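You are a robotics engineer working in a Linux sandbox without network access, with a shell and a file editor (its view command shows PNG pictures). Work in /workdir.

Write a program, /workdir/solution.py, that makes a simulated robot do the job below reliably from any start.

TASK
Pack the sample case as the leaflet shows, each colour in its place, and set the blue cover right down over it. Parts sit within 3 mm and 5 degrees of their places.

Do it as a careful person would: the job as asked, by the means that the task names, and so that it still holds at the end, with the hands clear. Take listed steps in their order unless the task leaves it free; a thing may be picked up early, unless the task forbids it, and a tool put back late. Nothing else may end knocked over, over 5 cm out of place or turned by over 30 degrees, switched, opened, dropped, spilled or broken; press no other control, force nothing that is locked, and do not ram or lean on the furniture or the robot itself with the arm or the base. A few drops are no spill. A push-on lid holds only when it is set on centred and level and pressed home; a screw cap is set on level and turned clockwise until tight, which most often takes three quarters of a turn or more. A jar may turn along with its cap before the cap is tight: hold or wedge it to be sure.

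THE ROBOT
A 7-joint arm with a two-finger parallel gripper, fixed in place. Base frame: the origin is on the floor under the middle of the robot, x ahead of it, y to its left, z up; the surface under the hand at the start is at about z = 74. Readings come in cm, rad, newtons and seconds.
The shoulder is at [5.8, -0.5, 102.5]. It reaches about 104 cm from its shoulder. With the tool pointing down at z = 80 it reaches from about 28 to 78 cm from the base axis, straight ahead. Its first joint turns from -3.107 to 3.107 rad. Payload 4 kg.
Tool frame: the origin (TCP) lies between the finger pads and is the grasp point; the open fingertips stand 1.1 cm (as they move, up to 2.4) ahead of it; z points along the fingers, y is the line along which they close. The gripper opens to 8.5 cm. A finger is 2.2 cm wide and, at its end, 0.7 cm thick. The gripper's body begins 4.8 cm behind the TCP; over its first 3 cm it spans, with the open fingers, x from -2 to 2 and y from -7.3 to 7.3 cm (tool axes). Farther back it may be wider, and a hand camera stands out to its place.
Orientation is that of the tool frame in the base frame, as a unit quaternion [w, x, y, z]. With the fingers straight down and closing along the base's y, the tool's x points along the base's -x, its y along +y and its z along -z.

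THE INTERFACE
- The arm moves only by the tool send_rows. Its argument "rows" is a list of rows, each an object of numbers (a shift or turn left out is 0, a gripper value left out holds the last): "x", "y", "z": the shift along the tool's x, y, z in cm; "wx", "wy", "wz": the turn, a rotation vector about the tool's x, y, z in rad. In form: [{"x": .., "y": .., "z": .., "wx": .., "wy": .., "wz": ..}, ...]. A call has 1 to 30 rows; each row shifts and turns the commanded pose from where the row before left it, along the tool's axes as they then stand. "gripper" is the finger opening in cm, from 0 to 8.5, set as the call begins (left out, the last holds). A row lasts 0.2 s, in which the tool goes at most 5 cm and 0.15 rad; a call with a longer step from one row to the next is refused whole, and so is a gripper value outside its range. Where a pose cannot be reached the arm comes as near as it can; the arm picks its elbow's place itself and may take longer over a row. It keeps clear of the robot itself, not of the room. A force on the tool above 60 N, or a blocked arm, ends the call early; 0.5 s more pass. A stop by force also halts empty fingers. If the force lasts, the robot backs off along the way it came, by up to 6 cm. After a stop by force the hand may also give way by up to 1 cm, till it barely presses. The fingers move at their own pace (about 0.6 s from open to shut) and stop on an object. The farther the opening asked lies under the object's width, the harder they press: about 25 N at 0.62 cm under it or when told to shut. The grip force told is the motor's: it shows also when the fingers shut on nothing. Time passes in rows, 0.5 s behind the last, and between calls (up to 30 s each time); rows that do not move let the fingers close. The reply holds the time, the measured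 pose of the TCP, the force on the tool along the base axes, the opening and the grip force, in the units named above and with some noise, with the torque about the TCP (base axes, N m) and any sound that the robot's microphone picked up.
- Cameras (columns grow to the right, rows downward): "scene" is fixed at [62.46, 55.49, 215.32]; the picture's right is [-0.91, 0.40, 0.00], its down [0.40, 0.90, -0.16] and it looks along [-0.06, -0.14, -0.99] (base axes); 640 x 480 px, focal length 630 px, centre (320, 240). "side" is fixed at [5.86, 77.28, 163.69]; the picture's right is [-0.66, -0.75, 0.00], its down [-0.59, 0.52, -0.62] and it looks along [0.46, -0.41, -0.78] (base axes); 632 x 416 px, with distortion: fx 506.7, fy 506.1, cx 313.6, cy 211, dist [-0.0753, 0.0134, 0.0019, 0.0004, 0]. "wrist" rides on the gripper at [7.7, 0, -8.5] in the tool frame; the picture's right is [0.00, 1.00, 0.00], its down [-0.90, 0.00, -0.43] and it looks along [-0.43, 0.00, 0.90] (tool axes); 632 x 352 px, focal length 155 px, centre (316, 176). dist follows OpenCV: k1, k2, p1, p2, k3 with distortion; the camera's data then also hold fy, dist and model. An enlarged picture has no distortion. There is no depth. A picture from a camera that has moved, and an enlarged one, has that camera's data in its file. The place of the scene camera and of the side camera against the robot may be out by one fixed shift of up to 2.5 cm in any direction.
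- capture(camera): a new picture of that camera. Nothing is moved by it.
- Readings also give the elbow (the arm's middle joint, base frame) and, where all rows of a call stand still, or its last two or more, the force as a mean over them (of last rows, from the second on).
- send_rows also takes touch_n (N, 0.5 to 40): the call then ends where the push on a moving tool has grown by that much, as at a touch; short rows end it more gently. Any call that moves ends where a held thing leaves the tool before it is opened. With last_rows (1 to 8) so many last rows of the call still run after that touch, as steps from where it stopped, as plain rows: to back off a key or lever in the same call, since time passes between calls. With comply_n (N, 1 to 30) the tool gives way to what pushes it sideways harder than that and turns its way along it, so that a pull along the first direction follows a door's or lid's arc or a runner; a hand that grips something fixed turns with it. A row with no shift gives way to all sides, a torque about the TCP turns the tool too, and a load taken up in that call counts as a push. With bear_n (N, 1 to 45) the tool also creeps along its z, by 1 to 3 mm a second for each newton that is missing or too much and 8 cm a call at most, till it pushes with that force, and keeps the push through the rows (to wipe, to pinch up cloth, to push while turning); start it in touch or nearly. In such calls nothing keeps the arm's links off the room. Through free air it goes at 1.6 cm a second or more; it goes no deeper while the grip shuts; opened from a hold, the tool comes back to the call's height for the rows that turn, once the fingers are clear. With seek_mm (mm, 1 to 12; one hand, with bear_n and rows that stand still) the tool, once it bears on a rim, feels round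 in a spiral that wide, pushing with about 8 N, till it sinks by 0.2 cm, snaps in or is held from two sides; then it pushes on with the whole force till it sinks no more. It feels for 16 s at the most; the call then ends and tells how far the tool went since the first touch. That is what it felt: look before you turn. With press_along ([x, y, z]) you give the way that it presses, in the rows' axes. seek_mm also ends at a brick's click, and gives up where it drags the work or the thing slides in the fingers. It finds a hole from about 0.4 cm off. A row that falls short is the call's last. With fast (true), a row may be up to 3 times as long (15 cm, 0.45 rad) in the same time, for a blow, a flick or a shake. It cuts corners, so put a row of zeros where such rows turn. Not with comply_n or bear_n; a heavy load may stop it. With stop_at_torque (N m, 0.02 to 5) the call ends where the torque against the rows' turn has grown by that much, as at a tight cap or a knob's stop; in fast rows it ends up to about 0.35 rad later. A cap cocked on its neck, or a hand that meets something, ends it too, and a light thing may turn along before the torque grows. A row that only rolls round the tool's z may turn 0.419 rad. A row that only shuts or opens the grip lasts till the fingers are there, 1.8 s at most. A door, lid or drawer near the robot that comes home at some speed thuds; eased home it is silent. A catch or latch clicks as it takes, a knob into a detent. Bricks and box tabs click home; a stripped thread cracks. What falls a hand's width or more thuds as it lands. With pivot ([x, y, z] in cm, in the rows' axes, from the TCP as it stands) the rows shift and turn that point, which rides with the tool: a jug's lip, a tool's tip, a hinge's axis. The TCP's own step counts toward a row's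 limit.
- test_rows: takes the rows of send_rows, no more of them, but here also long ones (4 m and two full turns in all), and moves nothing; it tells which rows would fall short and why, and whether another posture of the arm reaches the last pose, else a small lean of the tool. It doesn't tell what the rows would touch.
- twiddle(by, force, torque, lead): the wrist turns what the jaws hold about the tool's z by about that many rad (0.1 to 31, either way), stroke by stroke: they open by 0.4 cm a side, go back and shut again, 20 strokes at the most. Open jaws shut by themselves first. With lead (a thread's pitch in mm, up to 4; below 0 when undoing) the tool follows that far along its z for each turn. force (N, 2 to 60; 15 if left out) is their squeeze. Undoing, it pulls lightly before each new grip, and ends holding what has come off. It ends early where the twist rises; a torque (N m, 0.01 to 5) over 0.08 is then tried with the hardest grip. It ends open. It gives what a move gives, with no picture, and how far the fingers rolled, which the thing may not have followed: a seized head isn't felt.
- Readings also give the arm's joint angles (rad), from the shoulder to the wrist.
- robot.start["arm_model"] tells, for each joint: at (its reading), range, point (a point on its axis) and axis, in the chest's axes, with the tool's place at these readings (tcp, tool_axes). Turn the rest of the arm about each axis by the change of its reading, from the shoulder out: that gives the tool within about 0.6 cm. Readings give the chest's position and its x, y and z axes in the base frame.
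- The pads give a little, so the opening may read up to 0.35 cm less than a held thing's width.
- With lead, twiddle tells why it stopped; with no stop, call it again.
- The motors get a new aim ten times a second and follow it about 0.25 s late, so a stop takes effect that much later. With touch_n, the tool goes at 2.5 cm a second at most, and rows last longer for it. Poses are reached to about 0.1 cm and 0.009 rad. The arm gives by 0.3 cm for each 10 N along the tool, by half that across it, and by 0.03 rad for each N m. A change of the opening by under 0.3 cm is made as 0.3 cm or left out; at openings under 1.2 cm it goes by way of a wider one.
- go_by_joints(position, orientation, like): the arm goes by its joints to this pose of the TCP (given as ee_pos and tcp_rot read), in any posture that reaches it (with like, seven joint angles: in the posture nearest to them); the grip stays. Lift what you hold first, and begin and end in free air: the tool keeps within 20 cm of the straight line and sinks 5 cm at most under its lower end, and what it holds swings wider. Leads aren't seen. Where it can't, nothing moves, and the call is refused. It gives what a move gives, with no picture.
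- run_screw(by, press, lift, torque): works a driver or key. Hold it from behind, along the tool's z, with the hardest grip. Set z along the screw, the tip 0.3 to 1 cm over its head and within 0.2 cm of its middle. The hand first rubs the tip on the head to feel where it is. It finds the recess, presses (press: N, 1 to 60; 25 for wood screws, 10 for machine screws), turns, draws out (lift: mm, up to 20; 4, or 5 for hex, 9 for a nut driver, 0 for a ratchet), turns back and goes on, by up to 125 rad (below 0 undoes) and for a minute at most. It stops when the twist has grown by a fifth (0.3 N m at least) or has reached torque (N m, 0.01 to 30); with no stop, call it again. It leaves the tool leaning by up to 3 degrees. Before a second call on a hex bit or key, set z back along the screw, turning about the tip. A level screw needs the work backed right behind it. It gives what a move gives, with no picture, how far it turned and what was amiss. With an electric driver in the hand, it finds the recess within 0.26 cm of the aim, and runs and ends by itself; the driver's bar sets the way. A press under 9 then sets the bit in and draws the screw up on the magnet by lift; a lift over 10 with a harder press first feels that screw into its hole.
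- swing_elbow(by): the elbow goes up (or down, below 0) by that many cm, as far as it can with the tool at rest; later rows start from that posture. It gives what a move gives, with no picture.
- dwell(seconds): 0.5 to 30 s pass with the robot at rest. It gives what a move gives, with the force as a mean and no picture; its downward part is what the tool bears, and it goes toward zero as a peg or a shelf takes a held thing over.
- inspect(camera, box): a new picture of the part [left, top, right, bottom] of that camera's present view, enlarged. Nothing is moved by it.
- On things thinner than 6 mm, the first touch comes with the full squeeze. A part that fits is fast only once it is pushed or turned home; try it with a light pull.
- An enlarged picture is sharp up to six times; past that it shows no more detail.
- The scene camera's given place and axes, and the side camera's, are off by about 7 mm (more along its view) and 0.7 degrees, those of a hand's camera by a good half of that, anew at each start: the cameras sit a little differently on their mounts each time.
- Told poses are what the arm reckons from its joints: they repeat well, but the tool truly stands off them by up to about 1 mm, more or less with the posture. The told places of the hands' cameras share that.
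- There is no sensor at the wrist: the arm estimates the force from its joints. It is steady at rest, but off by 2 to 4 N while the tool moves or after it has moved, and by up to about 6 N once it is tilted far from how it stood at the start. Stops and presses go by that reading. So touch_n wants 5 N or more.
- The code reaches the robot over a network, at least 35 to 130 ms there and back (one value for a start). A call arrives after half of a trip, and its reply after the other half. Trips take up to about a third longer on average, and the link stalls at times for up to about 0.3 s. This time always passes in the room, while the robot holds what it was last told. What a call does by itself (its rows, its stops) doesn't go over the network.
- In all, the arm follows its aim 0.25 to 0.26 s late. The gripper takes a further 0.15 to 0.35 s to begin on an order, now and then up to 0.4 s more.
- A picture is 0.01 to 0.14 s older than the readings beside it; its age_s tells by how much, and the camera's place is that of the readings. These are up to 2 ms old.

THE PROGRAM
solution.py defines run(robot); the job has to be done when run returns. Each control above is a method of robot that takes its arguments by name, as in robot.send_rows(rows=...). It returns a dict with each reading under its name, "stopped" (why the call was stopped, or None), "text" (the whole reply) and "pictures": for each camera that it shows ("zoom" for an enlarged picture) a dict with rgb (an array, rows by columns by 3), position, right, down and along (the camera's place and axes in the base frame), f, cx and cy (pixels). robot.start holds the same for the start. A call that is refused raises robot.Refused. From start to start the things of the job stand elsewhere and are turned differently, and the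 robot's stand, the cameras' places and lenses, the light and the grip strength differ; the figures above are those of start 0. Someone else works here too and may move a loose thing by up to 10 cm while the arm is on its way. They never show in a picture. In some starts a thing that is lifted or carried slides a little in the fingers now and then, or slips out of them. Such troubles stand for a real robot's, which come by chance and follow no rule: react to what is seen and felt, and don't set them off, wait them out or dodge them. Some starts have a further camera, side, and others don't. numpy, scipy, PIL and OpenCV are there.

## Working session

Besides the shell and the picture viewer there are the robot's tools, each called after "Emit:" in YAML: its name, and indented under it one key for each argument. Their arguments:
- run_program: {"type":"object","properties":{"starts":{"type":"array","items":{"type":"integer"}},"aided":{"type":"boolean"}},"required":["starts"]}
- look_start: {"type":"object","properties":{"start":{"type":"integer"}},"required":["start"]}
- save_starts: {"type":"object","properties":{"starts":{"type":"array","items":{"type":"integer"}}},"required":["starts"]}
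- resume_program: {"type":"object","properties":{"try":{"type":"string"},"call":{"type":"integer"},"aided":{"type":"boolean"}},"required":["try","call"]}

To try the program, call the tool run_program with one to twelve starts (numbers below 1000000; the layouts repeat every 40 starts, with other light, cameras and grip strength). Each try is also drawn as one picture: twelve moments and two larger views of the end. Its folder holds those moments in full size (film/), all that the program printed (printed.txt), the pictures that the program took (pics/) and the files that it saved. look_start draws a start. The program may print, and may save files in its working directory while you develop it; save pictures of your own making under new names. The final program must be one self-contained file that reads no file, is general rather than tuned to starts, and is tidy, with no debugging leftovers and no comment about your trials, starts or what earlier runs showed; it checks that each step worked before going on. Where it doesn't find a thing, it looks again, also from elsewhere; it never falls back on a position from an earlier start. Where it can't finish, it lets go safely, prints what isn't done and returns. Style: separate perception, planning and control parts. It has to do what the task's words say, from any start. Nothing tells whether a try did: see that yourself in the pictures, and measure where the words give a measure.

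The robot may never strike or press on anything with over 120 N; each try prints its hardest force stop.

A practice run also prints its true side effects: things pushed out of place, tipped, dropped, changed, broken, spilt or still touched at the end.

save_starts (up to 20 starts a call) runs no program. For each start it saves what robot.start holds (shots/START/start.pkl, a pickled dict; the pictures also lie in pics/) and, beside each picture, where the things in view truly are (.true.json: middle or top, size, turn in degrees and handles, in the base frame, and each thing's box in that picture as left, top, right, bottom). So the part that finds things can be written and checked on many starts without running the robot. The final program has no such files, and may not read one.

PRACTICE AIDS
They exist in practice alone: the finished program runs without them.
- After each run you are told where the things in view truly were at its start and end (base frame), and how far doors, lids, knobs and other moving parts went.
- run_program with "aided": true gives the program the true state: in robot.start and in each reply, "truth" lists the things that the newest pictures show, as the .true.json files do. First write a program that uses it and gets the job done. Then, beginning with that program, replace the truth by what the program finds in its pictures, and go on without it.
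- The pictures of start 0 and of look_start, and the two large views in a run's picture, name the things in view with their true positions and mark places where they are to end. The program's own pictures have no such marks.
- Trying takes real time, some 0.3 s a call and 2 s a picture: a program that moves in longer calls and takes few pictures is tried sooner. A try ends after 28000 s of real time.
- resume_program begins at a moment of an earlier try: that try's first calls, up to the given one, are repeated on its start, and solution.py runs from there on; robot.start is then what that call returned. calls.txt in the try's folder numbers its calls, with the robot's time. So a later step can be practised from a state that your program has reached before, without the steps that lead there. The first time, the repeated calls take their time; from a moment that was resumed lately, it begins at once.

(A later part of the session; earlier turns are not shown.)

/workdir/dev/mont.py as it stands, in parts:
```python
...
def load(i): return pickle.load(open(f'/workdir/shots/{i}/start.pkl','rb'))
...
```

```bash
cd /workdir && cat > dev/stat2.py <<'E'
import json, pickle, numpy as np
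for i in range(40):
    T={}
    for c in ['scene','wrist','side']:
        for t in json.load(open(f'shots/{i}/pics/000_{c}.true.json'))['things']: T[t['name']]=t
    d=pickle.load(open(f'shots/{i}/start.pkl','rb'))
    m=d['arm_model']
    def r(n): 
        c=T[n]['centre']; return np.hypot(c[0]-6,c[1])
    def rel(n):
        c=T[n]['centre']; return (T[n]['yaw']-np.degrees(np.arctan2(c[1],c[0]-6))+90)%180-90
    print(i,m['point'][0],d['chest position'], f"case r={r('sample case'):.0f} rel={rel('sample case'):.0f} cover r={r('case cover'):.0f} rel={rel('case cover'):.0f}", 'bob',sorted(int(r(n)) for n in T if 'bobbin' in n),'reel',[int(r(n)) for n in T if 'reel' in n], 'cards',''.join(n[0] for n in sorted([n for n in T if 'card' in n],key=lambda n:T[n]['centre'][0])))
E
python3 dev/stat2.py
cat > solution.py <<'E'
import numpy as np, pickle
from scipy.spatial.transform import Rotation as Rot
def quat(R):
    q=Rot.from_matrix(R).as_quat(); return [float(q[3]),float(q[0]),float(q[1]),float(q[2])]
def run(robot):
    out=[]
    R0=np.array([[-1,0,0],[0,1,0],[0,0,-1.]])
    T={t['name']:t for t in robot.start['truth']} if isinstance(robot.start['truth'],list) else robot.start['truth']
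    print(T)
    R=Rot.from_euler('y',-25,degrees=True).as_matrix()@R0
    r=robot.go_by_joints(position=[62,28,98],orientation=quat(R)); print(r['text'])
    r=robot.capture(camera='wrist'); out.append(r); print(r['text'])
    r=robot.inspect(camera='wrist',box=[200,40,432,200]); out.append(r); print(r['text'])
    r=robot.inspect(camera='wrist',box=[260,60,365,119]); out.append(r); print(r['text'])
    r=robot.inspect(camera='scene',box=[280,0,600,200]); out.append(r); print(r['text'])
    r=robot.inspect(camera='scene',box=[400,0,506,80]); out.append(r); print(r['text'])
    r=robot.inspect(camera='scene',box=[400,0,500,200]); out.append(r); print(r['text'])
    for r in out:
        for c,p in r['pictures'].items(): print(c,{a:(b.shape if hasattr(b,'shape') and b.ndim>1 else b) for a,b in p.items()})
E
```

```text
0 [6.0, 0.0, -12.84] [-0.01, -0.01, 102.48] case r=53 rel=-45 cover r=78 rel=27 bob [37, 40, 44, 52, 57, 69] reel [26, 46] cards tbpc
1 [6.0, 0.0, -12.84] [0.0, -0.0, 102.47] case r=54 rel=-44 cover r=95 rel=24 bob [59, 60, 67, 69, 69, 75] reel [58, 37] cards tbpc
2 [6.0, 0.0, -12.84] [-0.0, -0.01, 102.47] case r=57 rel=59 cover r=82 rel=39 bob [59, 62, 64, 68, 80, 81] reel [31, 44] cards tbpc
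3 [6.0, 0.0, -12.84] [-0.01, 0.01, 102.47] case r=70 rel=64 cover r=95 rel=20 bob [53, 57, 58, 65, 74, 78] reel [48, 60] cards tbpc
4 [6.0, 0.0, -12.84] [0.01, 0.01, 102.49] case r=50 rel=71 cover r=80 rel=39 bob [32, 37, 42, 44, 61, 61] reel [32, 64] cards tbpc
5 [6.0, 0.0, -12.84] [-0.02, -0.01, 102.46] case r=63 rel=55 cover r=82 rel=55 bob [44, 53, 53, 59, 73, 73] reel [37, 66] cards tbpc
6 [6.0, 0.0, -12.84] [0.02, -0.01, 102.49] case r=55 rel=65 cover r=80 rel=52 bob [36, 59, 59, 64, 65, 70] reel [62, 68] cards tbpc
7 [6.0, 0.0, -12.84] [0.02, 0.01, 102.49] case r=50 rel=77 cover r=73 rel=-37 bob [33, 48, 60, 63, 65, 65] reel [30, 55] cards tbpc
8 [6.0, 0.0, -12.84] [-0.02, -0.01, 102.49] case r=58 rel=57 cover r=77 rel=49 bob [43, 48, 60, 64, 73, 84] reel [61, 36] cards tbpc
9 [6.0, 0.0, -12.84] [0.01, 0.02, 102.48] case r=57 rel=-73 cover r=76 rel=58 bob [37, 40, 47, 58, 62, 68] reel [46, 72] cards tbpc
10 [6.0, 0.0, -12.84] [-0.0, -0.01, 102.48] case r=51 rel=-69 cover r=89 rel=61 bob [60, 66, 67, 73, 74, 76] reel [53, 31] cards tbpc
11 [6.0, 0.0, -12.84] [0.01, 0.02, 102.46] case r=57 rel=70 cover r=88 rel=46 bob [39, 45, 60, 66, 68, 70] reel [63, 39] cards tbpc
12 [6.0, 0.0, -12.84] [-0.0, 0.01, 102.49] case r=51 rel=15 cover r=75 rel=26 bob [37, 45, 57, 57, 60, 66] reel [29, 47] cards tbpc
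13 [6.0, 0.0, -12.84] [0.01, -0.0, 102.48] case r=59 rel=53 cover r=90 rel=16 bob [42, 61, 66, 71, 75, 87] reel [71, 47] cards tbpc
14 [6.0, 0.0, -12.84] [0.02, 0.0, 102.48] case r=46 rel=53 cover r=85 rel=-36 bob [58, 61, 61, 67, 70, 77] reel [45, 44] cards tbpc
15 [6.0, 0.0, -12.84] [0.0, -0.02, 102.48] case r=46 rel=-10 cover r=72 rel=53 bob [32, 37, 54, 57, 64, 68] reel [33, 45] cards tbpc
16 [6.0, 0.0, -12.84] [0.01, -0.0, 102.49] case r=54 rel=-26 cover r=84 rel=-66 bob [61, 65, 67, 68, 73, 75] reel [64, 38] cards tbpc
17 [6.0, 0.0, -12.84] [-0.0, -0.0, 102.51] case r=52 rel=-14 cover r=76 rel=57 bob [41, 45, 55, 62, 64, 72] reel [34, 59] cards tbpc
18 [6.0, 0.0, -12.84] [0.01, 0.0, 102.47] case r=47 rel=74 cover r=84 rel=-29 bob [30, 51, 53, 55, 60, 68] reel [61, 33] cards tbpc
19 [6.0, 0.0, -12.84] [-0.0, 0.01, 102.48] case r=45 rel=62 cover r=76 rel=-58 bob [49, 56, 61, 63, 68, 70] reel [27, 28] cards tbpc
20 [6.0, 0.0, -12.84] [-0.01, -0.0, 102.48] case r=58 rel=46 cover r=91 rel=41 bob [60, 62, 65, 70, 71, 72] reel [35, 51] cards tbpc
21 [6.0, 0.0, -12.84] [-0.0, 0.0, 102.48] case r=62 rel=74 cover r=80 rel=46 bob [45, 52, 59, 61, 63, 74] reel [38, 54] cards tbpc
22 [6.0, 0.0, -12.84] [0.01, 0.0, 102.47] case r=46 rel=27 cover r=81 rel=75 bob [56, 60, 60, 63, 68, 69] reel [56, 42] cards tbpc
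23 [6.0, 0.0, -12.84] [0.01, -0.0, 102.46] case r=57 rel=59 cover r=75 rel=68 bob [39, 40, 48, 51, 68, 82] reel [64, 52] cards tbpc
24 [6.0, 0.0, -12.84] [0.01, -0.01, 102.49] case r=54 rel=77 cover r=77 rel=46 bob [33, 40, 44, 48, 54, 68] reel [47, 34] cards tbpc
25 [6.0, 0.0, -12.84] [0.01, 0.0, 102.48] case r=65 rel=59 cover r=93 rel=86 bob [44, 48, 54, 63, 63, 70] reel [70, 71] cards tbpc
26 [6.0, 0.0, -12.84] [-0.01, -0.01, 102.47] case r=68 rel=54 cover r=96 rel=16 bob [50, 52, 54, 66, 73, 92] reel [72, 41] cards tbpc
27 [6.0, 0.0, -12.84] [0.01, 0.0, 102.49] case r=67 rel=53 cover r=94 rel=-56 bob [52, 55, 57, 58, 66, 83] reel [48, 48] cards tbpc
28 [6.0, 0.0, -12.84] [-0.01, 0.0, 102.49] case r=71 rel=68 cover r=91 rel=-59 bob [46, 56, 61, 66, 70, 84] reel [40, 70] cards tbpc
29 [6.0, 0.0, -12.84] [0.01, 0.01, 102.49] case r=53 rel=-39 cover r=81 rel=33 bob [51, 57, 58, 63, 64, 70] reel [34, 47] cards tbpc
30 [6.0, 0.0, -12.84] [-0.01, 0.01, 102.47] case r=65 rel=-70 cover r=88 rel=68 bob [45, 48, 55, 62, 66, 84] reel [54, 78] cards tbpc
31 [6.0, 0.0, -12.84] [0.01, 0.0, 102.47] case r=54 rel=10 cover r=65 rel=0 bob [40, 42, 42, 46, 55, 68] reel [64, 75] cards tbpc
32 [6.0, 0.0, -12.84] [0.01, -0.01, 102.47] case r=66 rel=85 cover r=74 rel=33 bob [43, 45, 50, 51, 52, 66] reel [71, 53] cards tbpc
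33 [6.0, 0.0, -12.84] [-0.02, -0.01, 102.48] case r=51 rel=-24 cover r=75 rel=-54 bob [49, 54, 55, 59, 62, 77] reel [42, 65] cards tbpc
34 [6.0, 0.0, -12.84] [0.0, -0.0, 102.48] case r=60 rel=43 cover r=88 rel=51 bob [46, 53, 57, 68, 79, 79] reel [41, 68] cards tbpc
35 [6.0, 0.0, -12.84] [0.01, 0.0, 102.49] case r=63 rel=-47 cover r=83 rel=49 bob [45, 48, 54, 62, 64, 75] reel [36, 56] cards tbpc
36 [6.0, 0.0, -12.84] [-0.0, 0.01, 102.46] case r=43 rel=74 cover r=73 rel=53 bob [53, 54, 56, 59, 62, 68] reel [44, 70] cards tbpc
37 [6.0, 0.0, -12.84] [0.03, 0.0, 102.49] case r=70 rel=-23 cover r=94 rel=17 bob [52, 54, 58, 62, 76, 78] reel [61, 47] cards tbpc
38 [6.0, 0.0, -12.84] [0.02, 0.01, 102.49] case r=59 rel=72 cover r=89 rel=90 bob [33, 43, 45, 57, 66, 73] reel [62, 55] cards tbpc
39 [6.0, 0.0, -12.84] [0.0, 0.01, 102.48] case r=70 rel=7 cover r=91 rel=54 bob [51, 55, 56, 63, 75, 81] reel [46, 72] cards tbpc
```

Emit:
run_program:
  starts: [2]
  aided: true

```text
start 2: the program ran to its end; ended at 3 s after 7 calls; force stops 0; side effects: none; picture: runs/004_start2/film.png
truly, at the start (base frame, cm): sample case middle [53.4, 32.5, 76.5], turned -87.0 degrees; blue silk bobbin middle [35.9, 56.8, 76.6], turned -92.0 degrees; yellow silk bobbin middle [35.1, 75.3, 76.6], turned 142.0 degrees; red silk bobbin middle [68.1, 28.4, 76.6], turned -140.0 degrees; green silk bobbin middle [34.2, 52.2, 76.6], turned -175.0 degrees; orange silk bobbin middle [48.1, 69.6, 76.6], turned 134.0 degrees; purple silk bobbin middle [43.6, 50.2, 76.6], turned 133.0 degrees; pink wool card middle [55.8, 13.5, 77.3], turned -90.0 degrees; teal wool card middle [46.8, 13.5, 77.3], turned -90.0 degrees; cream wool card middle [60.2, 13.5, 77.3], turned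 -90.0 degrees; brown wool card middle [51.3, 13.5, 77.3], turned -90.0 degrees; green braid reel middle [36.5, 7.3, 75.0], turned 38.0 degrees; red braid reel middle [38.9, 30.1, 75.0], turned 161.0 degrees; case cover middle [60.7, 61.6, 78.6], turned 87.0 degrees
truly, at the end (base frame, cm): sample case middle [53.4, 32.5, 76.5], turned -87.0 degrees; blue silk bobbin middle [35.9, 56.8, 76.6], turned -92.0 degrees; yellow silk bobbin middle [35.1, 75.3, 76.6], turned 142.0 degrees; red silk bobbin middle [68.1, 28.4, 76.6], turned -140.0 degrees; green silk bobbin middle [34.2, 52.2, 76.6], turned -175.0 degrees; orange silk bobbin middle [48.1, 69.6, 76.6], turned 134.0 degrees; purple silk bobbin middle [43.6, 50.2, 76.6], turned 133.0 degrees; pink wool card middle [55.8, 13.5, 77.3], turned -90.0 degrees; teal wool card middle [46.8, 13.5, 77.3], turned -90.0 degrees; cream wool card middle [60.2, 13.5, 77.3], turned -90.0 degrees; brown wool card middle [51.3, 13.5, 77.3], turned -90.0 degrees; green braid reel middle [36.5, 7.3, 75.0], turned 38.0 degrees; red braid reel middle [38.9, 30.1, 75.0], turned 161.0 degrees; case cover middle [60.7, 61.6, 78.6], turned 87.0 degrees; leaflet middle [82.7, 35.1, 87.3], turned -92.0 degrees
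 braid reel': {'name': 'red braid reel', 'centre': [38.9, 30.1, 75.0], 'size': [5.4, 5.4, 2.0], 'yaw': 161.0, 'tilt': 0, 'foot_top_z': [74.0, 76.0]}, 'case cover': {'name': 'case cover', 'centre': [60.7, 61.6, 78.6], 'size': [25.3, 16.1, 9.2], 'yaw': 87.0, 'tilt': 0, 'foot_top_z': [74.0, 83.1]}}
time: 2.7
ee_pos: [62.02, 27.94, 97.98]
tcp_rot: [0.216, -0.001, 0.976, 0.0]
wrist_force: [-2.3, 0.1, -0.5]
ft_torque: [0.04, -0.4, -0.03]
width: 8.51
gripper_force: 0.1
joint angles: [0.588, 0.557, 0.023, 1.412, 0.298, 0.822, 2.409]
elbow: [24.82, 11.9, 138.2]
chest position: [-0.0, -0.01, 102.47]
chest axes: [[1.0, -0.0001, 0.0], [0.0001, 1.0, 0.0], [0.0, 0.0, 1.0]]
taken
2.20 times; it has an f, cx and cy of its own
5.97 times; it has an f, cx and cy of its own
2.00 times; it has an f, cx and cy of its own
6.00 times; it has an f, cx and cy of its own
2.40 times; it has an f, cx and cy of its own
wrist {'position': array([ 51.47,  27.87, 102.44]), 'right': array([-1.4e-03,  1.0e+00,  7.0e-04]), 'down': array([6.361e-01, 4.000e-04, 7.716e-01]), 'along': array([ 0.7716,  0.0016, -0.6361]), 'f': 155.4, 'cx': 316.0, 'cy': 176.0, 'age_s': 0.096, 'rgb': (352, 632, 3)}
zoom {'position': array([ 51.47,  27.88, 102.44]), 'right': array([-1.5e-03,  1.0e+00,  6.0e-04]), 'down': array([6.360e-01, 5.000e-04, 7.717e-01]), 'along': array([ 0.7717,  0.0016, -0.636 ]), 'f': 341.9, 'cx': 316.0, 'cy': 299.2, 'age_s': 0.096, 'rgb': (352, 632, 3)}
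zoom {'position': array([ 51.46,  27.89, 102.45]), 'right': array([-1.6e-03,  1.0e+00,  6.0e-04]), 'down': array([6.360e-01, 5.000e-04, 7.717e-01]), 'along': array([ 0.7717,  0.0017, -0.636 ]), 'f': 927.2, 'cx': 336.9, 'cy': 692.1, 'age_s': 0.072, 'rgb': (352, 632, 3)}
zoom {'position': array([ 22.99,  28.26, 172.71]), 'right': array([ 0.4095, -0.9123,  0.    ]), 'down': array([-0.8705, -0.3908, -0.2991]), 'along': array([ 0.2729,  0.1225, -0.9542]), 'f': 1199.6, 'cx': 80.0, 'cy': 480.0, 'age_s': 0.102, 'rgb': (480, 640, 3)}
zoom {'position': array([ 22.99,  28.26, 172.71]), 'right': array([ 0.4095, -0.9123,  0.    ]), 'down': array([-0.8705, -0.3908, -0.2991]), 'along': array([ 0.2729,  0.1225, -0.9542]), 'f': 3598.9, 'cx': -478.0, 'cy': 1440.0, 'age_s': 0.102, 'rgb': (480, 640, 3)}
zoom {'position': array([ 22.99,  28.26, 172.71]), 'right': array([ 0.4095, -0.9123,  0.    ]), 'down': array([-0.8705, -0.3908, -0.2991]), 'along': array([ 0.2729,  0.1225, -0.9542]), 'f': 1439.6, 'cx': 8.0, 'cy': 576.0, 'age_s': 0.078, 'rgb': (480, 640, 3)}
```

```bash
cd /workdir && ls runs/004_start2 runs/004_start2/pics; cat runs/004_start2/calls.txt; python3 -c "
import cv2,glob,numpy as np
f=sorted(glob.glob('runs/004_start2/pics/*.png'));print(f)
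"
```

```text
runs/004_start2:
calls.txt
film
film.png
pics
printed.txt
solution.py

runs/004_start2/pics:
000_scene.json
000_scene.png
000_side.json
000_side.png
000_wrist.json
000_wrist.png
002_wrist.json
002_wrist.png
003_zoom.json
003_zoom.png
004_zoom.json
004_zoom.png
005_zoom.json
005_zoom.png
006_zoom.json
006_zoom.png
007_zoom.json
007_zoom.png
1 2.7 s go_by_joints
2 2.8 s capture
3 2.9 s inspect
4 3.0 s inspect
5 3.1 s inspect
6 3.2 s inspect
7 3.3 s inspect
['runs/004_start2/pics/000_scene.png', 'runs/004_start2/pics/000_side.png', 'runs/004_start2/pics/000_wrist.png', 'runs/004_start2/pics/002_wrist.png', 'runs/004_start2/pics/003_zoom.png', 'runs/004_start2/pics/004_zoom.png', 'runs/004_start2/pics/005_zoom.png', 'runs/004_start2/pics/006_zoom.png', 'runs/004_start2/pics/007_zoom.png']
```

View /workdir/runs/004_start2/film.png

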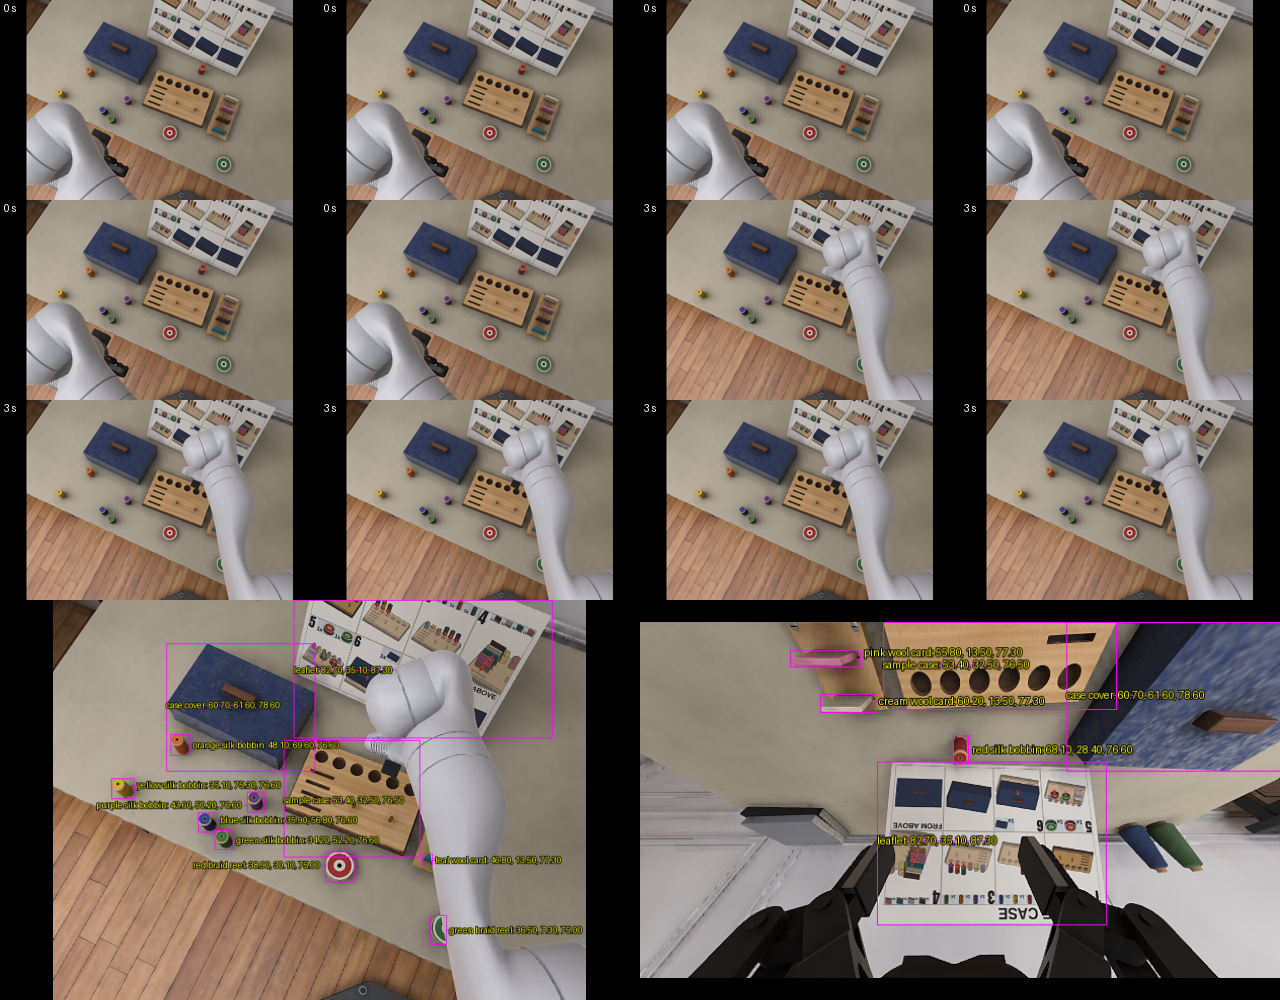

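```bash
cd /workdir && cat > solution.py <<'E'
import numpy as np, pickle
from scipy.spatial.transform import Rotation as Rot
def quat(R):
    q=Rot.from_matrix(R).as_quat(); return [float(q[3]),float(q[0]),float(q[1]),float(q[2])]
def proj(p,X):
    d=np.array(X,float)-p['position']; z=d@p['along']
    return p['cx']+p['f']*(d@p['right'])/z, p['cy']+p['f']*(d@p['down'])/z
def zoom(robot,p,X,k):
    u,v=proj(p,X); w,h=632/k/2,352/k/2
    r=robot.inspect(camera='wrist',box=[int(u-w),int(v-h),int(u+w),int(v+h)]); print(r['text']); return r
def run(robot):
    R0=np.array([[-1,0,0],[0,1,0],[0,0,-1.]])
    R=Rot.from_euler('y',-62,degrees=True).as_matrix()@R0
    r=robot.go_by_joints(position=[58,35,106],orientation=quat(R)); print(r['text'])
    p=robot.capture(camera='wrist')['pictures']['wrist']
    zoom(robot,p,[80,35,87],2.6)
    for y in (45,25):
        for x,z in ((83,93),(77,81)):
            zoom(robot,p,[x,y,z],6)
    r=robot.go_by_joints(position=[58,32,92],orientation=quat(R0)); print(r['text'])
    p=robot.capture(camera='wrist')['pictures']['wrist']
    zoom(robot,p,[53.4,32.5,78],2.)
    r=robot.go_by_joints(position=[55,14,92],orientation=quat(R0)); print(r['text'])
    p=robot.capture(camera='wrist')['pictures']['wrist']
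    zoom(robot,p,[53.4,13.5,77],2.)
    r=robot.go_by_joints(position=[42,25,90],orientation=quat(R0)); print(r['text'])
    p=robot.capture(camera='wrist')['pictures']['wrist']
    zoom(robot,p,[38.9,30.1,75],5.)
    r=robot.go_by_joints(position=[42,46,90],orientation=quat(R0)); print(r['text'])
    p=robot.capture(camera='wrist')['pictures']['wrist']
    zoom(robot,p,[38,53,77],3.)
E
```

```text
(no output)
```

Emit:
run_program:
  starts: [2]

```text
start 2: the program ran to its end; ended at 16 s after 19 calls; force stops 0; side effects: none; picture: runs/005_start2/film.png
truly, at the start (base frame, cm): sample case middle [53.4, 32.5, 76.5], turned -87.0 degrees; blue silk bobbin middle [35.9, 56.8, 76.6], turned -92.0 degrees; yellow silk bobbin middle [35.1, 75.3, 76.6], turned 142.0 degrees; red silk bobbin middle [68.1, 28.4, 76.6], turned -140.0 degrees; green silk bobbin middle [34.2, 52.2, 76.6], turned -175.0 degrees; orange silk bobbin middle [48.1, 69.6, 76.6], turned 134.0 degrees; purple silk bobbin middle [43.6, 50.2, 76.6], turned 133.0 degrees; pink wool card middle [55.8, 13.5, 77.3], turned -90.0 degrees; teal wool card middle [46.8, 13.5, 77.3], turned -90.0 degrees; cream wool card middle [60.2, 13.5, 77.3], turned -90.0 degrees; brown wool card middle [51.3, 13.5, 77.3], turned -90.0 degrees; green braid reel middle [36.5, 7.3, 75.0], turned 38.0 degrees; red braid reel middle [38.9, 30.1, 75.0], turned 161.0 degrees; case cover middle [60.7, 61.6, 78.6], turned 87.0 degrees
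truly, at the end (base frame, cm): sample case middle [53.4, 32.5, 76.5], turned -87.0 degrees; blue silk bobbin middle [35.9, 56.8, 76.6], turned -92.0 degrees; yellow silk bobbin middle [35.1, 75.3, 76.6], turned 142.0 degrees; red silk bobbin middle [68.1, 28.4, 76.6], turned -140.0 degrees; green silk bobbin middle [34.2, 52.2, 76.6], turned -175.0 degrees; orange silk bobbin middle [48.1, 69.6, 76.6], turned 134.0 degrees; purple silk bobbin middle [43.6, 50.2, 76.6], turned 133.0 degrees; pink wool card middle [55.8, 13.5, 77.3], turned -90.0 degrees; teal wool card middle [46.8, 13.5, 77.3], turned -90.0 degrees; cream wool card middle [60.2, 13.5, 77.3], turned -90.0 degrees; brown wool card middle [51.3, 13.5, 77.3], turned -90.0 degrees; green braid reel middle [36.5, 7.3, 75.0], turned 38.0 degrees; red braid reel middle [38.9, 30.1, 75.0], turned 161.0 degrees; case cover middle [60.7, 61.6, 78.6], turned 87.0 degrees; leaflet middle [82.7, 35.1, 87.3], turned -92.0 degrees
time: 4.2
ee_pos: [58.0, 35.01, 105.97]
tcp_rot: [0.514, 0.0, 0.858, -0.002]
wrist_force: [-2.4, 0.9, -1.7]
ft_torque: [0.01, -0.5, -0.13]
width: 8.51
gripper_force: 0.1
joint angles: [1.52, 0.552, 0.833, 1.817, 1.171, 0.431, 1.239]
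elbow: [7.92, 22.4, 138.1]
chest position: [-0.0, -0.01, 102.47]
chest axes: [[1.0, 0.0, 0.0], [0.0, 1.0, 0.0], [0.0, 0.0, 1.0]]
2.60 times; it has an f, cx and cy of its own
6.02 times; it has an f, cx and cy of its own
5.97 times; it has an f, cx and cy of its own
6.02 times; it has an f, cx and cy of its own
6.02 times; it has an f, cx and cy of its own
time: 9.1
ee_pos: [58.05, 31.99, 92.0]
tcp_rot: [0.001, -0.001, 1.0, -0.002]
wrist_force: [1.3, 0.7, -1.3]
ft_torque: [0.01, 0.15, -0.1]
width: 8.51
gripper_force: 0.2
joint angles: [0.396, 0.852, -0.365, 1.005, 0.284, 1.328, 2.429]
elbow: [35.3, 11.6, 130.37]
chest position: [-0.0, -0.01, 102.47]
chest axes: [[1.0, 0.0, 0.0], [0.0, 1.0, 0.0], [0.0, 0.0, 1.0]]
2.00 times; it has an f, cx and cy of its own
time: 11.3
ee_pos: [54.99, 13.97, 92.02]
tcp_rot: [0.001, 0.003, 1.0, -0.001]
wrist_force: [0.7, 2.4, 0.6]
ft_torque: [-0.35, 0.18, -0.14]
width: 8.51
gripper_force: 0.0
joint angles: [-0.091, 0.672, -0.635, 1.459, 0.419, 1.147, 2.524]
elbow: [31.7, -3.01, 135.6]
chest position: [-0.0, -0.01, 102.47]
chest axes: [[1.0, 0.0, 0.0], [0.0, 1.0, 0.0], [0.0, 0.0, 1.0]]
2.00 times; it has an f, cx and cy of its own
time: 13.3
ee_pos: [42.01, 25.0, 90.0]
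tcp_rot: [0.002, -0.002, 1.0, -0.002]
wrist_force: [1.5, -0.4, -0.9]
ft_torque: [0.12, 0.18, -0.1]
width: 8.51
gripper_force: 0.0
joint angles: [0.211, 0.541, -0.585, 1.744, 0.36, 0.963, 2.206]
elbow: [27.01, 3.9, 138.71]
chest position: [-0.0, -0.01, 102.47]
chest axes: [[1.0, 0.0001, 0.0], [-0.0001, 1.0, 0.0], [0.0, 0.0, 1.0]]
4.96 times; it has an f, cx and cy of its own
time: 15.8
ee_pos: [41.96, 46.0, 89.93]
tcp_rot: [-0.001, 0.0, 1.0, -0.001]
wrist_force: [-0.4, 0.1, -0.1]
ft_torque: [0.03, -0.06, -0.17]
width: 8.51
gripper_force: 0.0
joint angles: [0.754, 0.798, -0.311, 1.176, 0.237, 1.206, 2.08]
elbow: [28.21, 20.09, 132.0]
chest position: [-0.0, -0.01, 102.47]
chest axes: [[1.0, 0.0001, 0.0], [-0.0001, 1.0, 0.0], [0.0, 0.0, 1.0]]
3.01 times; it has an f, cx and cy of its own
```

```bash
cd /workdir && cat > dev/tile.py <<'E'
import cv2,sys,numpy as np
out,cols=sys.argv[1],int(sys.argv[2]); fl=sys.argv[3:]
flip=False
if fl[0]=='flip': flip=True; fl=fl[1:]
ims=[cv2.imread(f) for f in fl]
if flip: ims=[i[::-1,::-1].copy() for i in ims]
h=max(i.shape[0] for i in ims); w=max(i.shape[1] for i in ims)
ims=[cv2.copyMakeBorder(i,0,h-i.shape[0],0,w-i.shape[1],0) for i in ims]
while len(ims)%cols: ims.append(ims[0]*0)
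cv2.imwrite(out,np.vstack([np.hstack(ims[k:k+cols]) for k in range(0,len(ims),cols)]))
E
cd runs/005_start2/pics; ls *.png; python3 ../../../dev/tile.py /workdir/dev/out/a.png 2 flip 002_wrist.png 003_zoom.png 004_zoom.png 006_zoom.png 005_zoom.png 007_zoom.png;  python3 ../../../dev/tile.py /workdir/dev/out/b.png 2 009* 010* 2>/dev/null; python3 ../../../dev/tile.py /workdir/dev/out/b.png 2 009_wrist.png 010_zoom.png 012_wrist.png 013_zoom.png 016_zoom.png 019_zoom.png
```

```text
000_scene.png
000_side.png
000_wrist.png
002_wrist.png
003_zoom.png
004_zoom.png
005_zoom.png
006_zoom.png
007_zoom.png
010_wrist.png
011_zoom.png
013_wrist.png
014_zoom.png
016_wrist.png
017_zoom.png
020_wrist.png
021_zoom.png[ WARN:0@0.007] global loadsave.cpp:275 findDecoder imread_('009_wrist.png'): can't open/read file: check file path/integrity
[ WARN:0@0.007] global loadsave.cpp:275 findDecoder imread_('010_zoom.png'): can't open/read file: check file path/integrity
[ WARN:0@0.007] global loadsave.cpp:275 findDecoder imread_('012_wrist.png'): can't open/read file: check file path/integrity
[ WARN:0@0.007] global loadsave.cpp:275 findDecoder imread_('013_zoom.png'): can't open/read file: check file path/integrity
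[ WARN:0@0.007] global loadsave.cpp:275 findDecoder imread_('016_zoom.png'): can't open/read file: check file path/integrity
[ WARN:0@0.007] global loadsave.cpp:275 findDecoder imread_('019_zoom.png'): can't open/read file: check file path/integrity
Traceback (most recent call last):
  File "/workdir/runs/005_start2/pics/../../../dev/tile.py", line 7, in <module>
    h=max(i.shape[0] for i in ims); w=max(i.shape[1] for i in ims)
  File "/workdir/runs/005_start2/pics/../../../dev/tile.py", line 7, in <genexpr>
    h=max(i.shape[0] for i in ims); w=max(i.shape[1] for i in ims)
          ^^^^^^^
AttributeError: 'NoneType' object has no attribute 'shape'
```

View /workdir/dev/out/a.png

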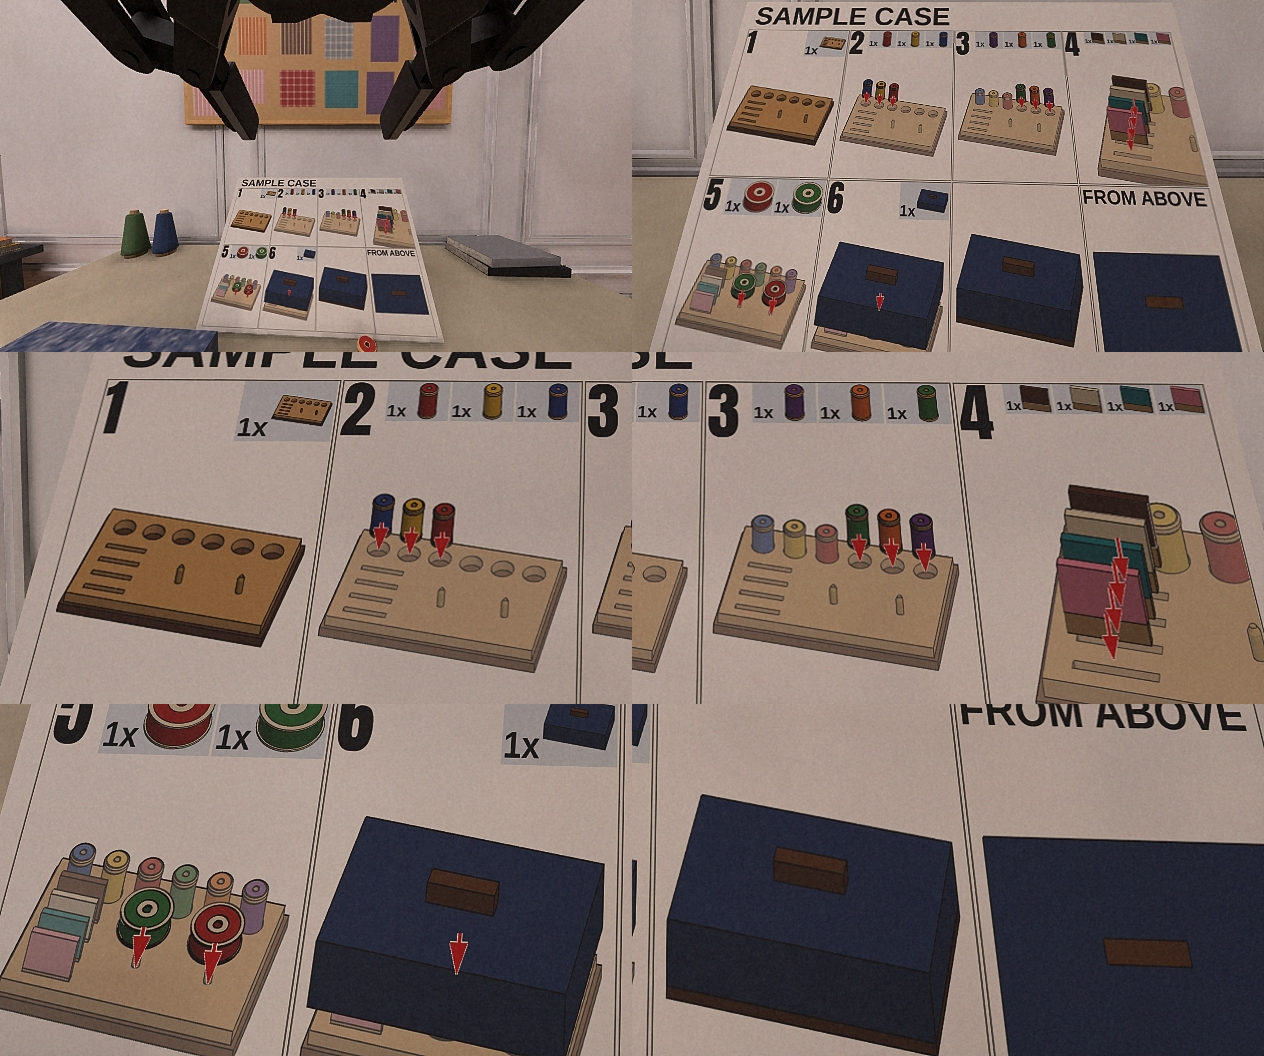

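View /workdir/dev/out/b.png

```text
The path /workdir/dev/out/b.png does not exist. Please provide a valid path.
```

```bash
cd /workdir/runs/005_start2/pics; python3 ../../../dev/tile.py /workdir/dev/out/b.png 2 010_wrist.png 011_zoom.png 013_wrist.png 014_zoom.png 017_zoom.png 021_zoom.png; cat ../calls.txt | tr '\n' ';'
```

```text
1 4.2 s go_by_joints;2 4.3 s capture;3 4.4 s inspect;4 4.5 s inspect;5 4.6 s inspect;6 4.7 s inspect;7 4.8 s inspect;8 9.1 s go_by_joints;9 9.2 s capture;10 9.3 s inspect;11 11.3 s go_by_joints;12 11.4 s capture;13 11.5 s inspect;14 13.3 s go_by_joints;15 13.4 s capture;16 13.5 s inspect;17 15.8 s go_by_joints;18 16.0 s capture;19 16.1 s inspect;
```

View /workdir/dev/out/b.png

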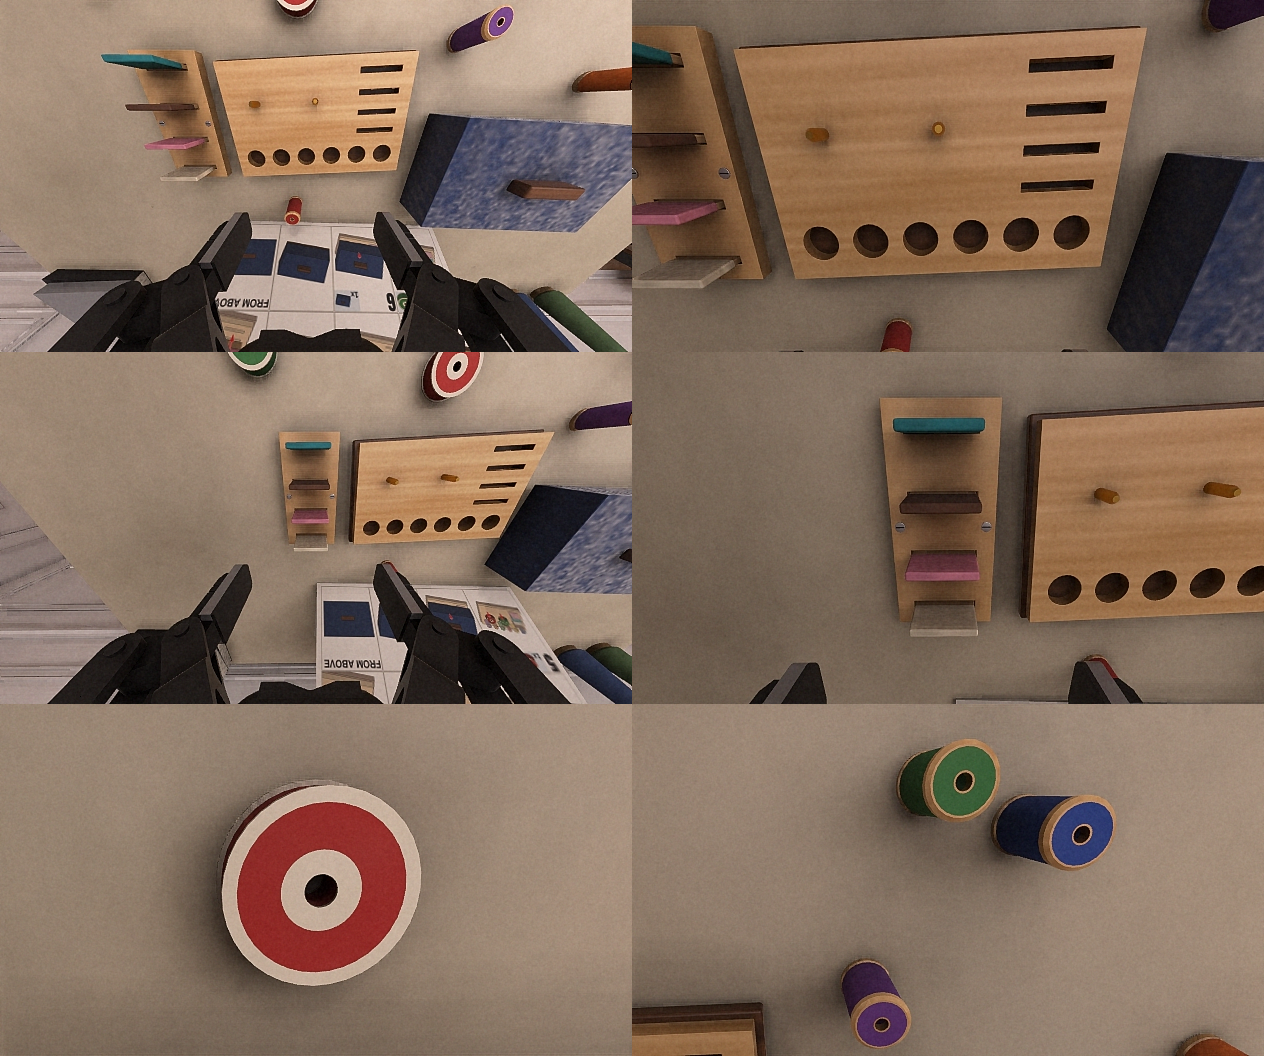

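```bash
cd /workdir && cat > solution.py <<'E'
import numpy as np, pickle
from scipy.spatial.transform import Rotation as Rot
def quat(R):
    q=Rot.from_matrix(R).as_quat(); return [float(q[3]),float(q[0]),float(q[1]),float(q[2])]
def proj(p,X):
    d=np.array(X,float)-p['position']; z=d@p['along']
    return p['cx']+p['f']*(d@p['right'])/z, p['cy']+p['f']*(d@p['down'])/z
LOG=[]
def zoom(robot,p,X,k,cam='wrist',tag=''):
    u,v=proj(p,X); H,W=p['rgb'].shape[:2]; w,h=W/k/2,H/k/2
    u=np.clip(u,w,W-w); v=np.clip(v,h,H-h)
    r=robot.inspect(camera=cam,box=[int(u-w),int(v-h),int(u+w),int(v+h)]); LOG.append((tag,LAST[0],r)); return r
LAST=[None]
R0=np.array([[-1,0,0],[0,1,0],[0,0,-1.]])
def ori(yaw,tilt): return (Rot.from_euler('z',yaw,degrees=True)*Rot.from_euler('y',-tilt,degrees=True)).as_matrix()@R0
def go(robot,p,R):
    r=robot.go_by_joints(position=list(map(float,p)),orientation=quat(R)); LAST[0]=r
    print(r['ee_pos'],r['joint angles'],r['stopped'])
    return robot.capture(camera='wrist')['pictures']['wrist']
def run(robot):
    C=[53.4,32.5,76.5]
    for yaw in (0,60,120,180,240):
        p=go(robot,[53.4,32.5,92],ori(yaw,0)); zoom(robot,p,C,2.4,tag='case')
    p=go(robot,[53.4,32.5,102],ori(90,0)); zoom(robot,p,C,3.3,tag='case')
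    p=go(robot,[50,32.5,90],ori(0,40)); zoom(robot,p,C,2,tag='case')
    zoom(robot,p,[53,25,77],6,tag='case'); zoom(robot,p,[46,21,75],6,tag='case');zoom(robot,p,[59,34,76],6,tag='case')
    zoom(robot,p,[52,13.5,78],3,tag='cards')
    p=go(robot,[53,18,88],ori(90,35)); zoom(robot,p,[53.4,13.5,78],2.5,tag='cards')
    p=go(robot,[53,61,98],ori(0,20)); zoom(robot,p,[60.7,61.6,80],2.5,tag='cover');zoom(robot,p,[60.7,61.6,82],6,tag='cover')
    p=go(robot,[56,54,94],ori(70,40)); zoom(robot,p,[60.7,61.6,80],2.,tag='cover');zoom(robot,p,[60.7,61.6,82],6,tag='cover')
    zoom(robot,p,[48.1,69.6,77],6,tag='bobbin')
    p=go(robot,[45,20,100],ori(0,0))
    s=robot.start['pictures']['side']
    for w in (8.5,5.4,2.6,0.7):
        r=robot.send_rows(rows=[{'x':0}],gripper=w); print(r['text'],list(r['pictures']))
        zoom(robot,s,[45,20,105],5,'side',tag='grip')
        p=robot.capture(camera='wrist')['pictures']['wrist']; zoom(robot,p,[45,20,99],2.0,tag='fingers')
    print(robot.test_rows(rows=[{'x':-20},{'x':-30},{'wz':3},{'wz':3}]))
    pickle.dump(LOG,open('log.pkl','wb'))
E
```

```text
(no output)
```

Emit:
run_program:
  starts: [2]

```text
start 2: the program crashed; ended at 52 s after 29 calls; force stops 0; side effects: none; picture: runs/006_start2/film.png
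truly, at the start (base frame, cm): sample case middle [53.4, 32.5, 76.5], turned -87.0 degrees; blue silk bobbin middle [35.9, 56.8, 76.6], turned -92.0 degrees; yellow silk bobbin middle [35.1, 75.3, 76.6], turned 142.0 degrees; red silk bobbin middle [68.1, 28.4, 76.6], turned -140.0 degrees; green silk bobbin middle [34.2, 52.2, 76.6], turned -175.0 degrees; orange silk bobbin middle [48.1, 69.6, 76.6], turned 134.0 degrees; purple silk bobbin middle [43.6, 50.2, 76.6], turned 133.0 degrees; pink wool card middle [55.8, 13.5, 77.3], turned -90.0 degrees; teal wool card middle [46.8, 13.5, 77.3], turned -90.0 degrees; cream wool card middle [60.2, 13.5, 77.3], turned -90.0 degrees; brown wool card middle [51.3, 13.5, 77.3], turned -90.0 degrees; green braid reel middle [36.5, 7.3, 75.0], turned 38.0 degrees; red braid reel middle [38.9, 30.1, 75.0], turned 161.0 degrees; case cover middle [60.7, 61.6, 78.6], turned 87.0 degrees
truly, at the end (base frame, cm): sample case middle [53.4, 32.5, 76.5], turned -87.0 degrees; blue silk bobbin middle [35.9, 56.8, 76.6], turned -92.0 degrees; yellow silk bobbin middle [35.1, 75.3, 76.6], turned 142.0 degrees; red silk bobbin middle [68.1, 28.4, 76.6], turned -140.0 degrees; green silk bobbin middle [34.2, 52.2, 76.6], turned -175.0 degrees; orange silk bobbin middle [48.1, 69.6, 76.6], turned 134.0 degrees; purple silk bobbin middle [43.6, 50.2, 76.6], turned 133.0 degrees; pink wool card middle [55.8, 13.5, 77.3], turned -90.0 degrees; teal wool card middle [46.8, 13.5, 77.3], turned -90.0 degrees; cream wool card middle [60.2, 13.5, 77.3], turned -90.0 degrees; brown wool card middle [51.3, 13.5, 77.3], turned -90.0 degrees; green braid reel middle [36.5, 7.3, 75.0], turned 38.0 degrees; red braid reel middle [38.9, 30.1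, 75.0], turned 161.0 degrees; case cover middle [60.7, 61.6, 78.6], turned 87.0 degrees; leaflet middle [82.7, 35.1, 87.3], turned -92.0 degrees
[53.44, 32.51, 91.99] [0.492, 0.742, -0.211, 1.192, 0.154, 1.222, 2.44] None
[53.44, 32.52, 92.01] [1.002, 0.836, 0.853, 1.215, -0.611, 1.347, -2.281] None
[53.47, 32.51, 91.98] [0.675, 0.731, 0.148, 1.194, -0.103, 1.227, -1.573] None
[53.43, 32.5, 91.97] [0.368, 0.782, -0.469, 1.183, 0.339, 1.253, -0.826] None
[53.39, 32.5, 91.99] [0.305, 0.813, -0.623, 1.182, 0.461, 1.283, 0.14] None
[53.4, 32.47, 102.02] [0.906, 0.723, 0.702, 0.997, -0.44, 1.555, -1.906] None
[50.03, 32.5, 89.97] [0.803, 0.545, -0.175, 1.951, 1.342, 0.651, 1.082] None
[53.01, 18.02, 88.03] [-0.023, 0.646, -0.042, 1.731, -0.763, 0.92, -1.056] None
Traceback (most recent call last):
  File "solution.py", line 29, in run
    p=go(robot,[53,61,98],ori(0,20)); zoom(robot,p,[60.7,61.6,80],2.5,tag='cover');zoom(robot,p,[60.7,61.6,82],6,tag='cover')
  File "solution.py", line 17, in go
    r=robot.go_by_joints(position=list(map(float,p)),orientation=quat(R)); LAST[0]=r
Refused: it found no way there; nothing moved
```

```bash
cd /workdir && python3 - <<'E'
import re
s=open('solution.py').read()
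s=s.replace("p=go(robot,[53,61,98],ori(0,20))","p=go(robot,[54,54,94],ori(45,25))")
s=s.replace("p=go(robot,[56,54,94],ori(70,40))","p=go(robot,[52,61,90],ori(10,45))")
s=s.replace("""    r=robot.go_by_joints(position=list(map(float,p)),orientation=quat(R)); LAST[0]=r
    print(r['ee_pos'],r['joint angles'],r['stopped'])""","""    try:
        r=robot.go_by_joints(position=list(map(float,p)),orientation=quat(R)); LAST[0]=r
        print(r['ee_pos'],r['joint angles'],r['stopped'])
    except robot.Refused as e: print('refused',p,e)""")
open('solution.py','w').write(s)
E
```

```text
(no output)
```

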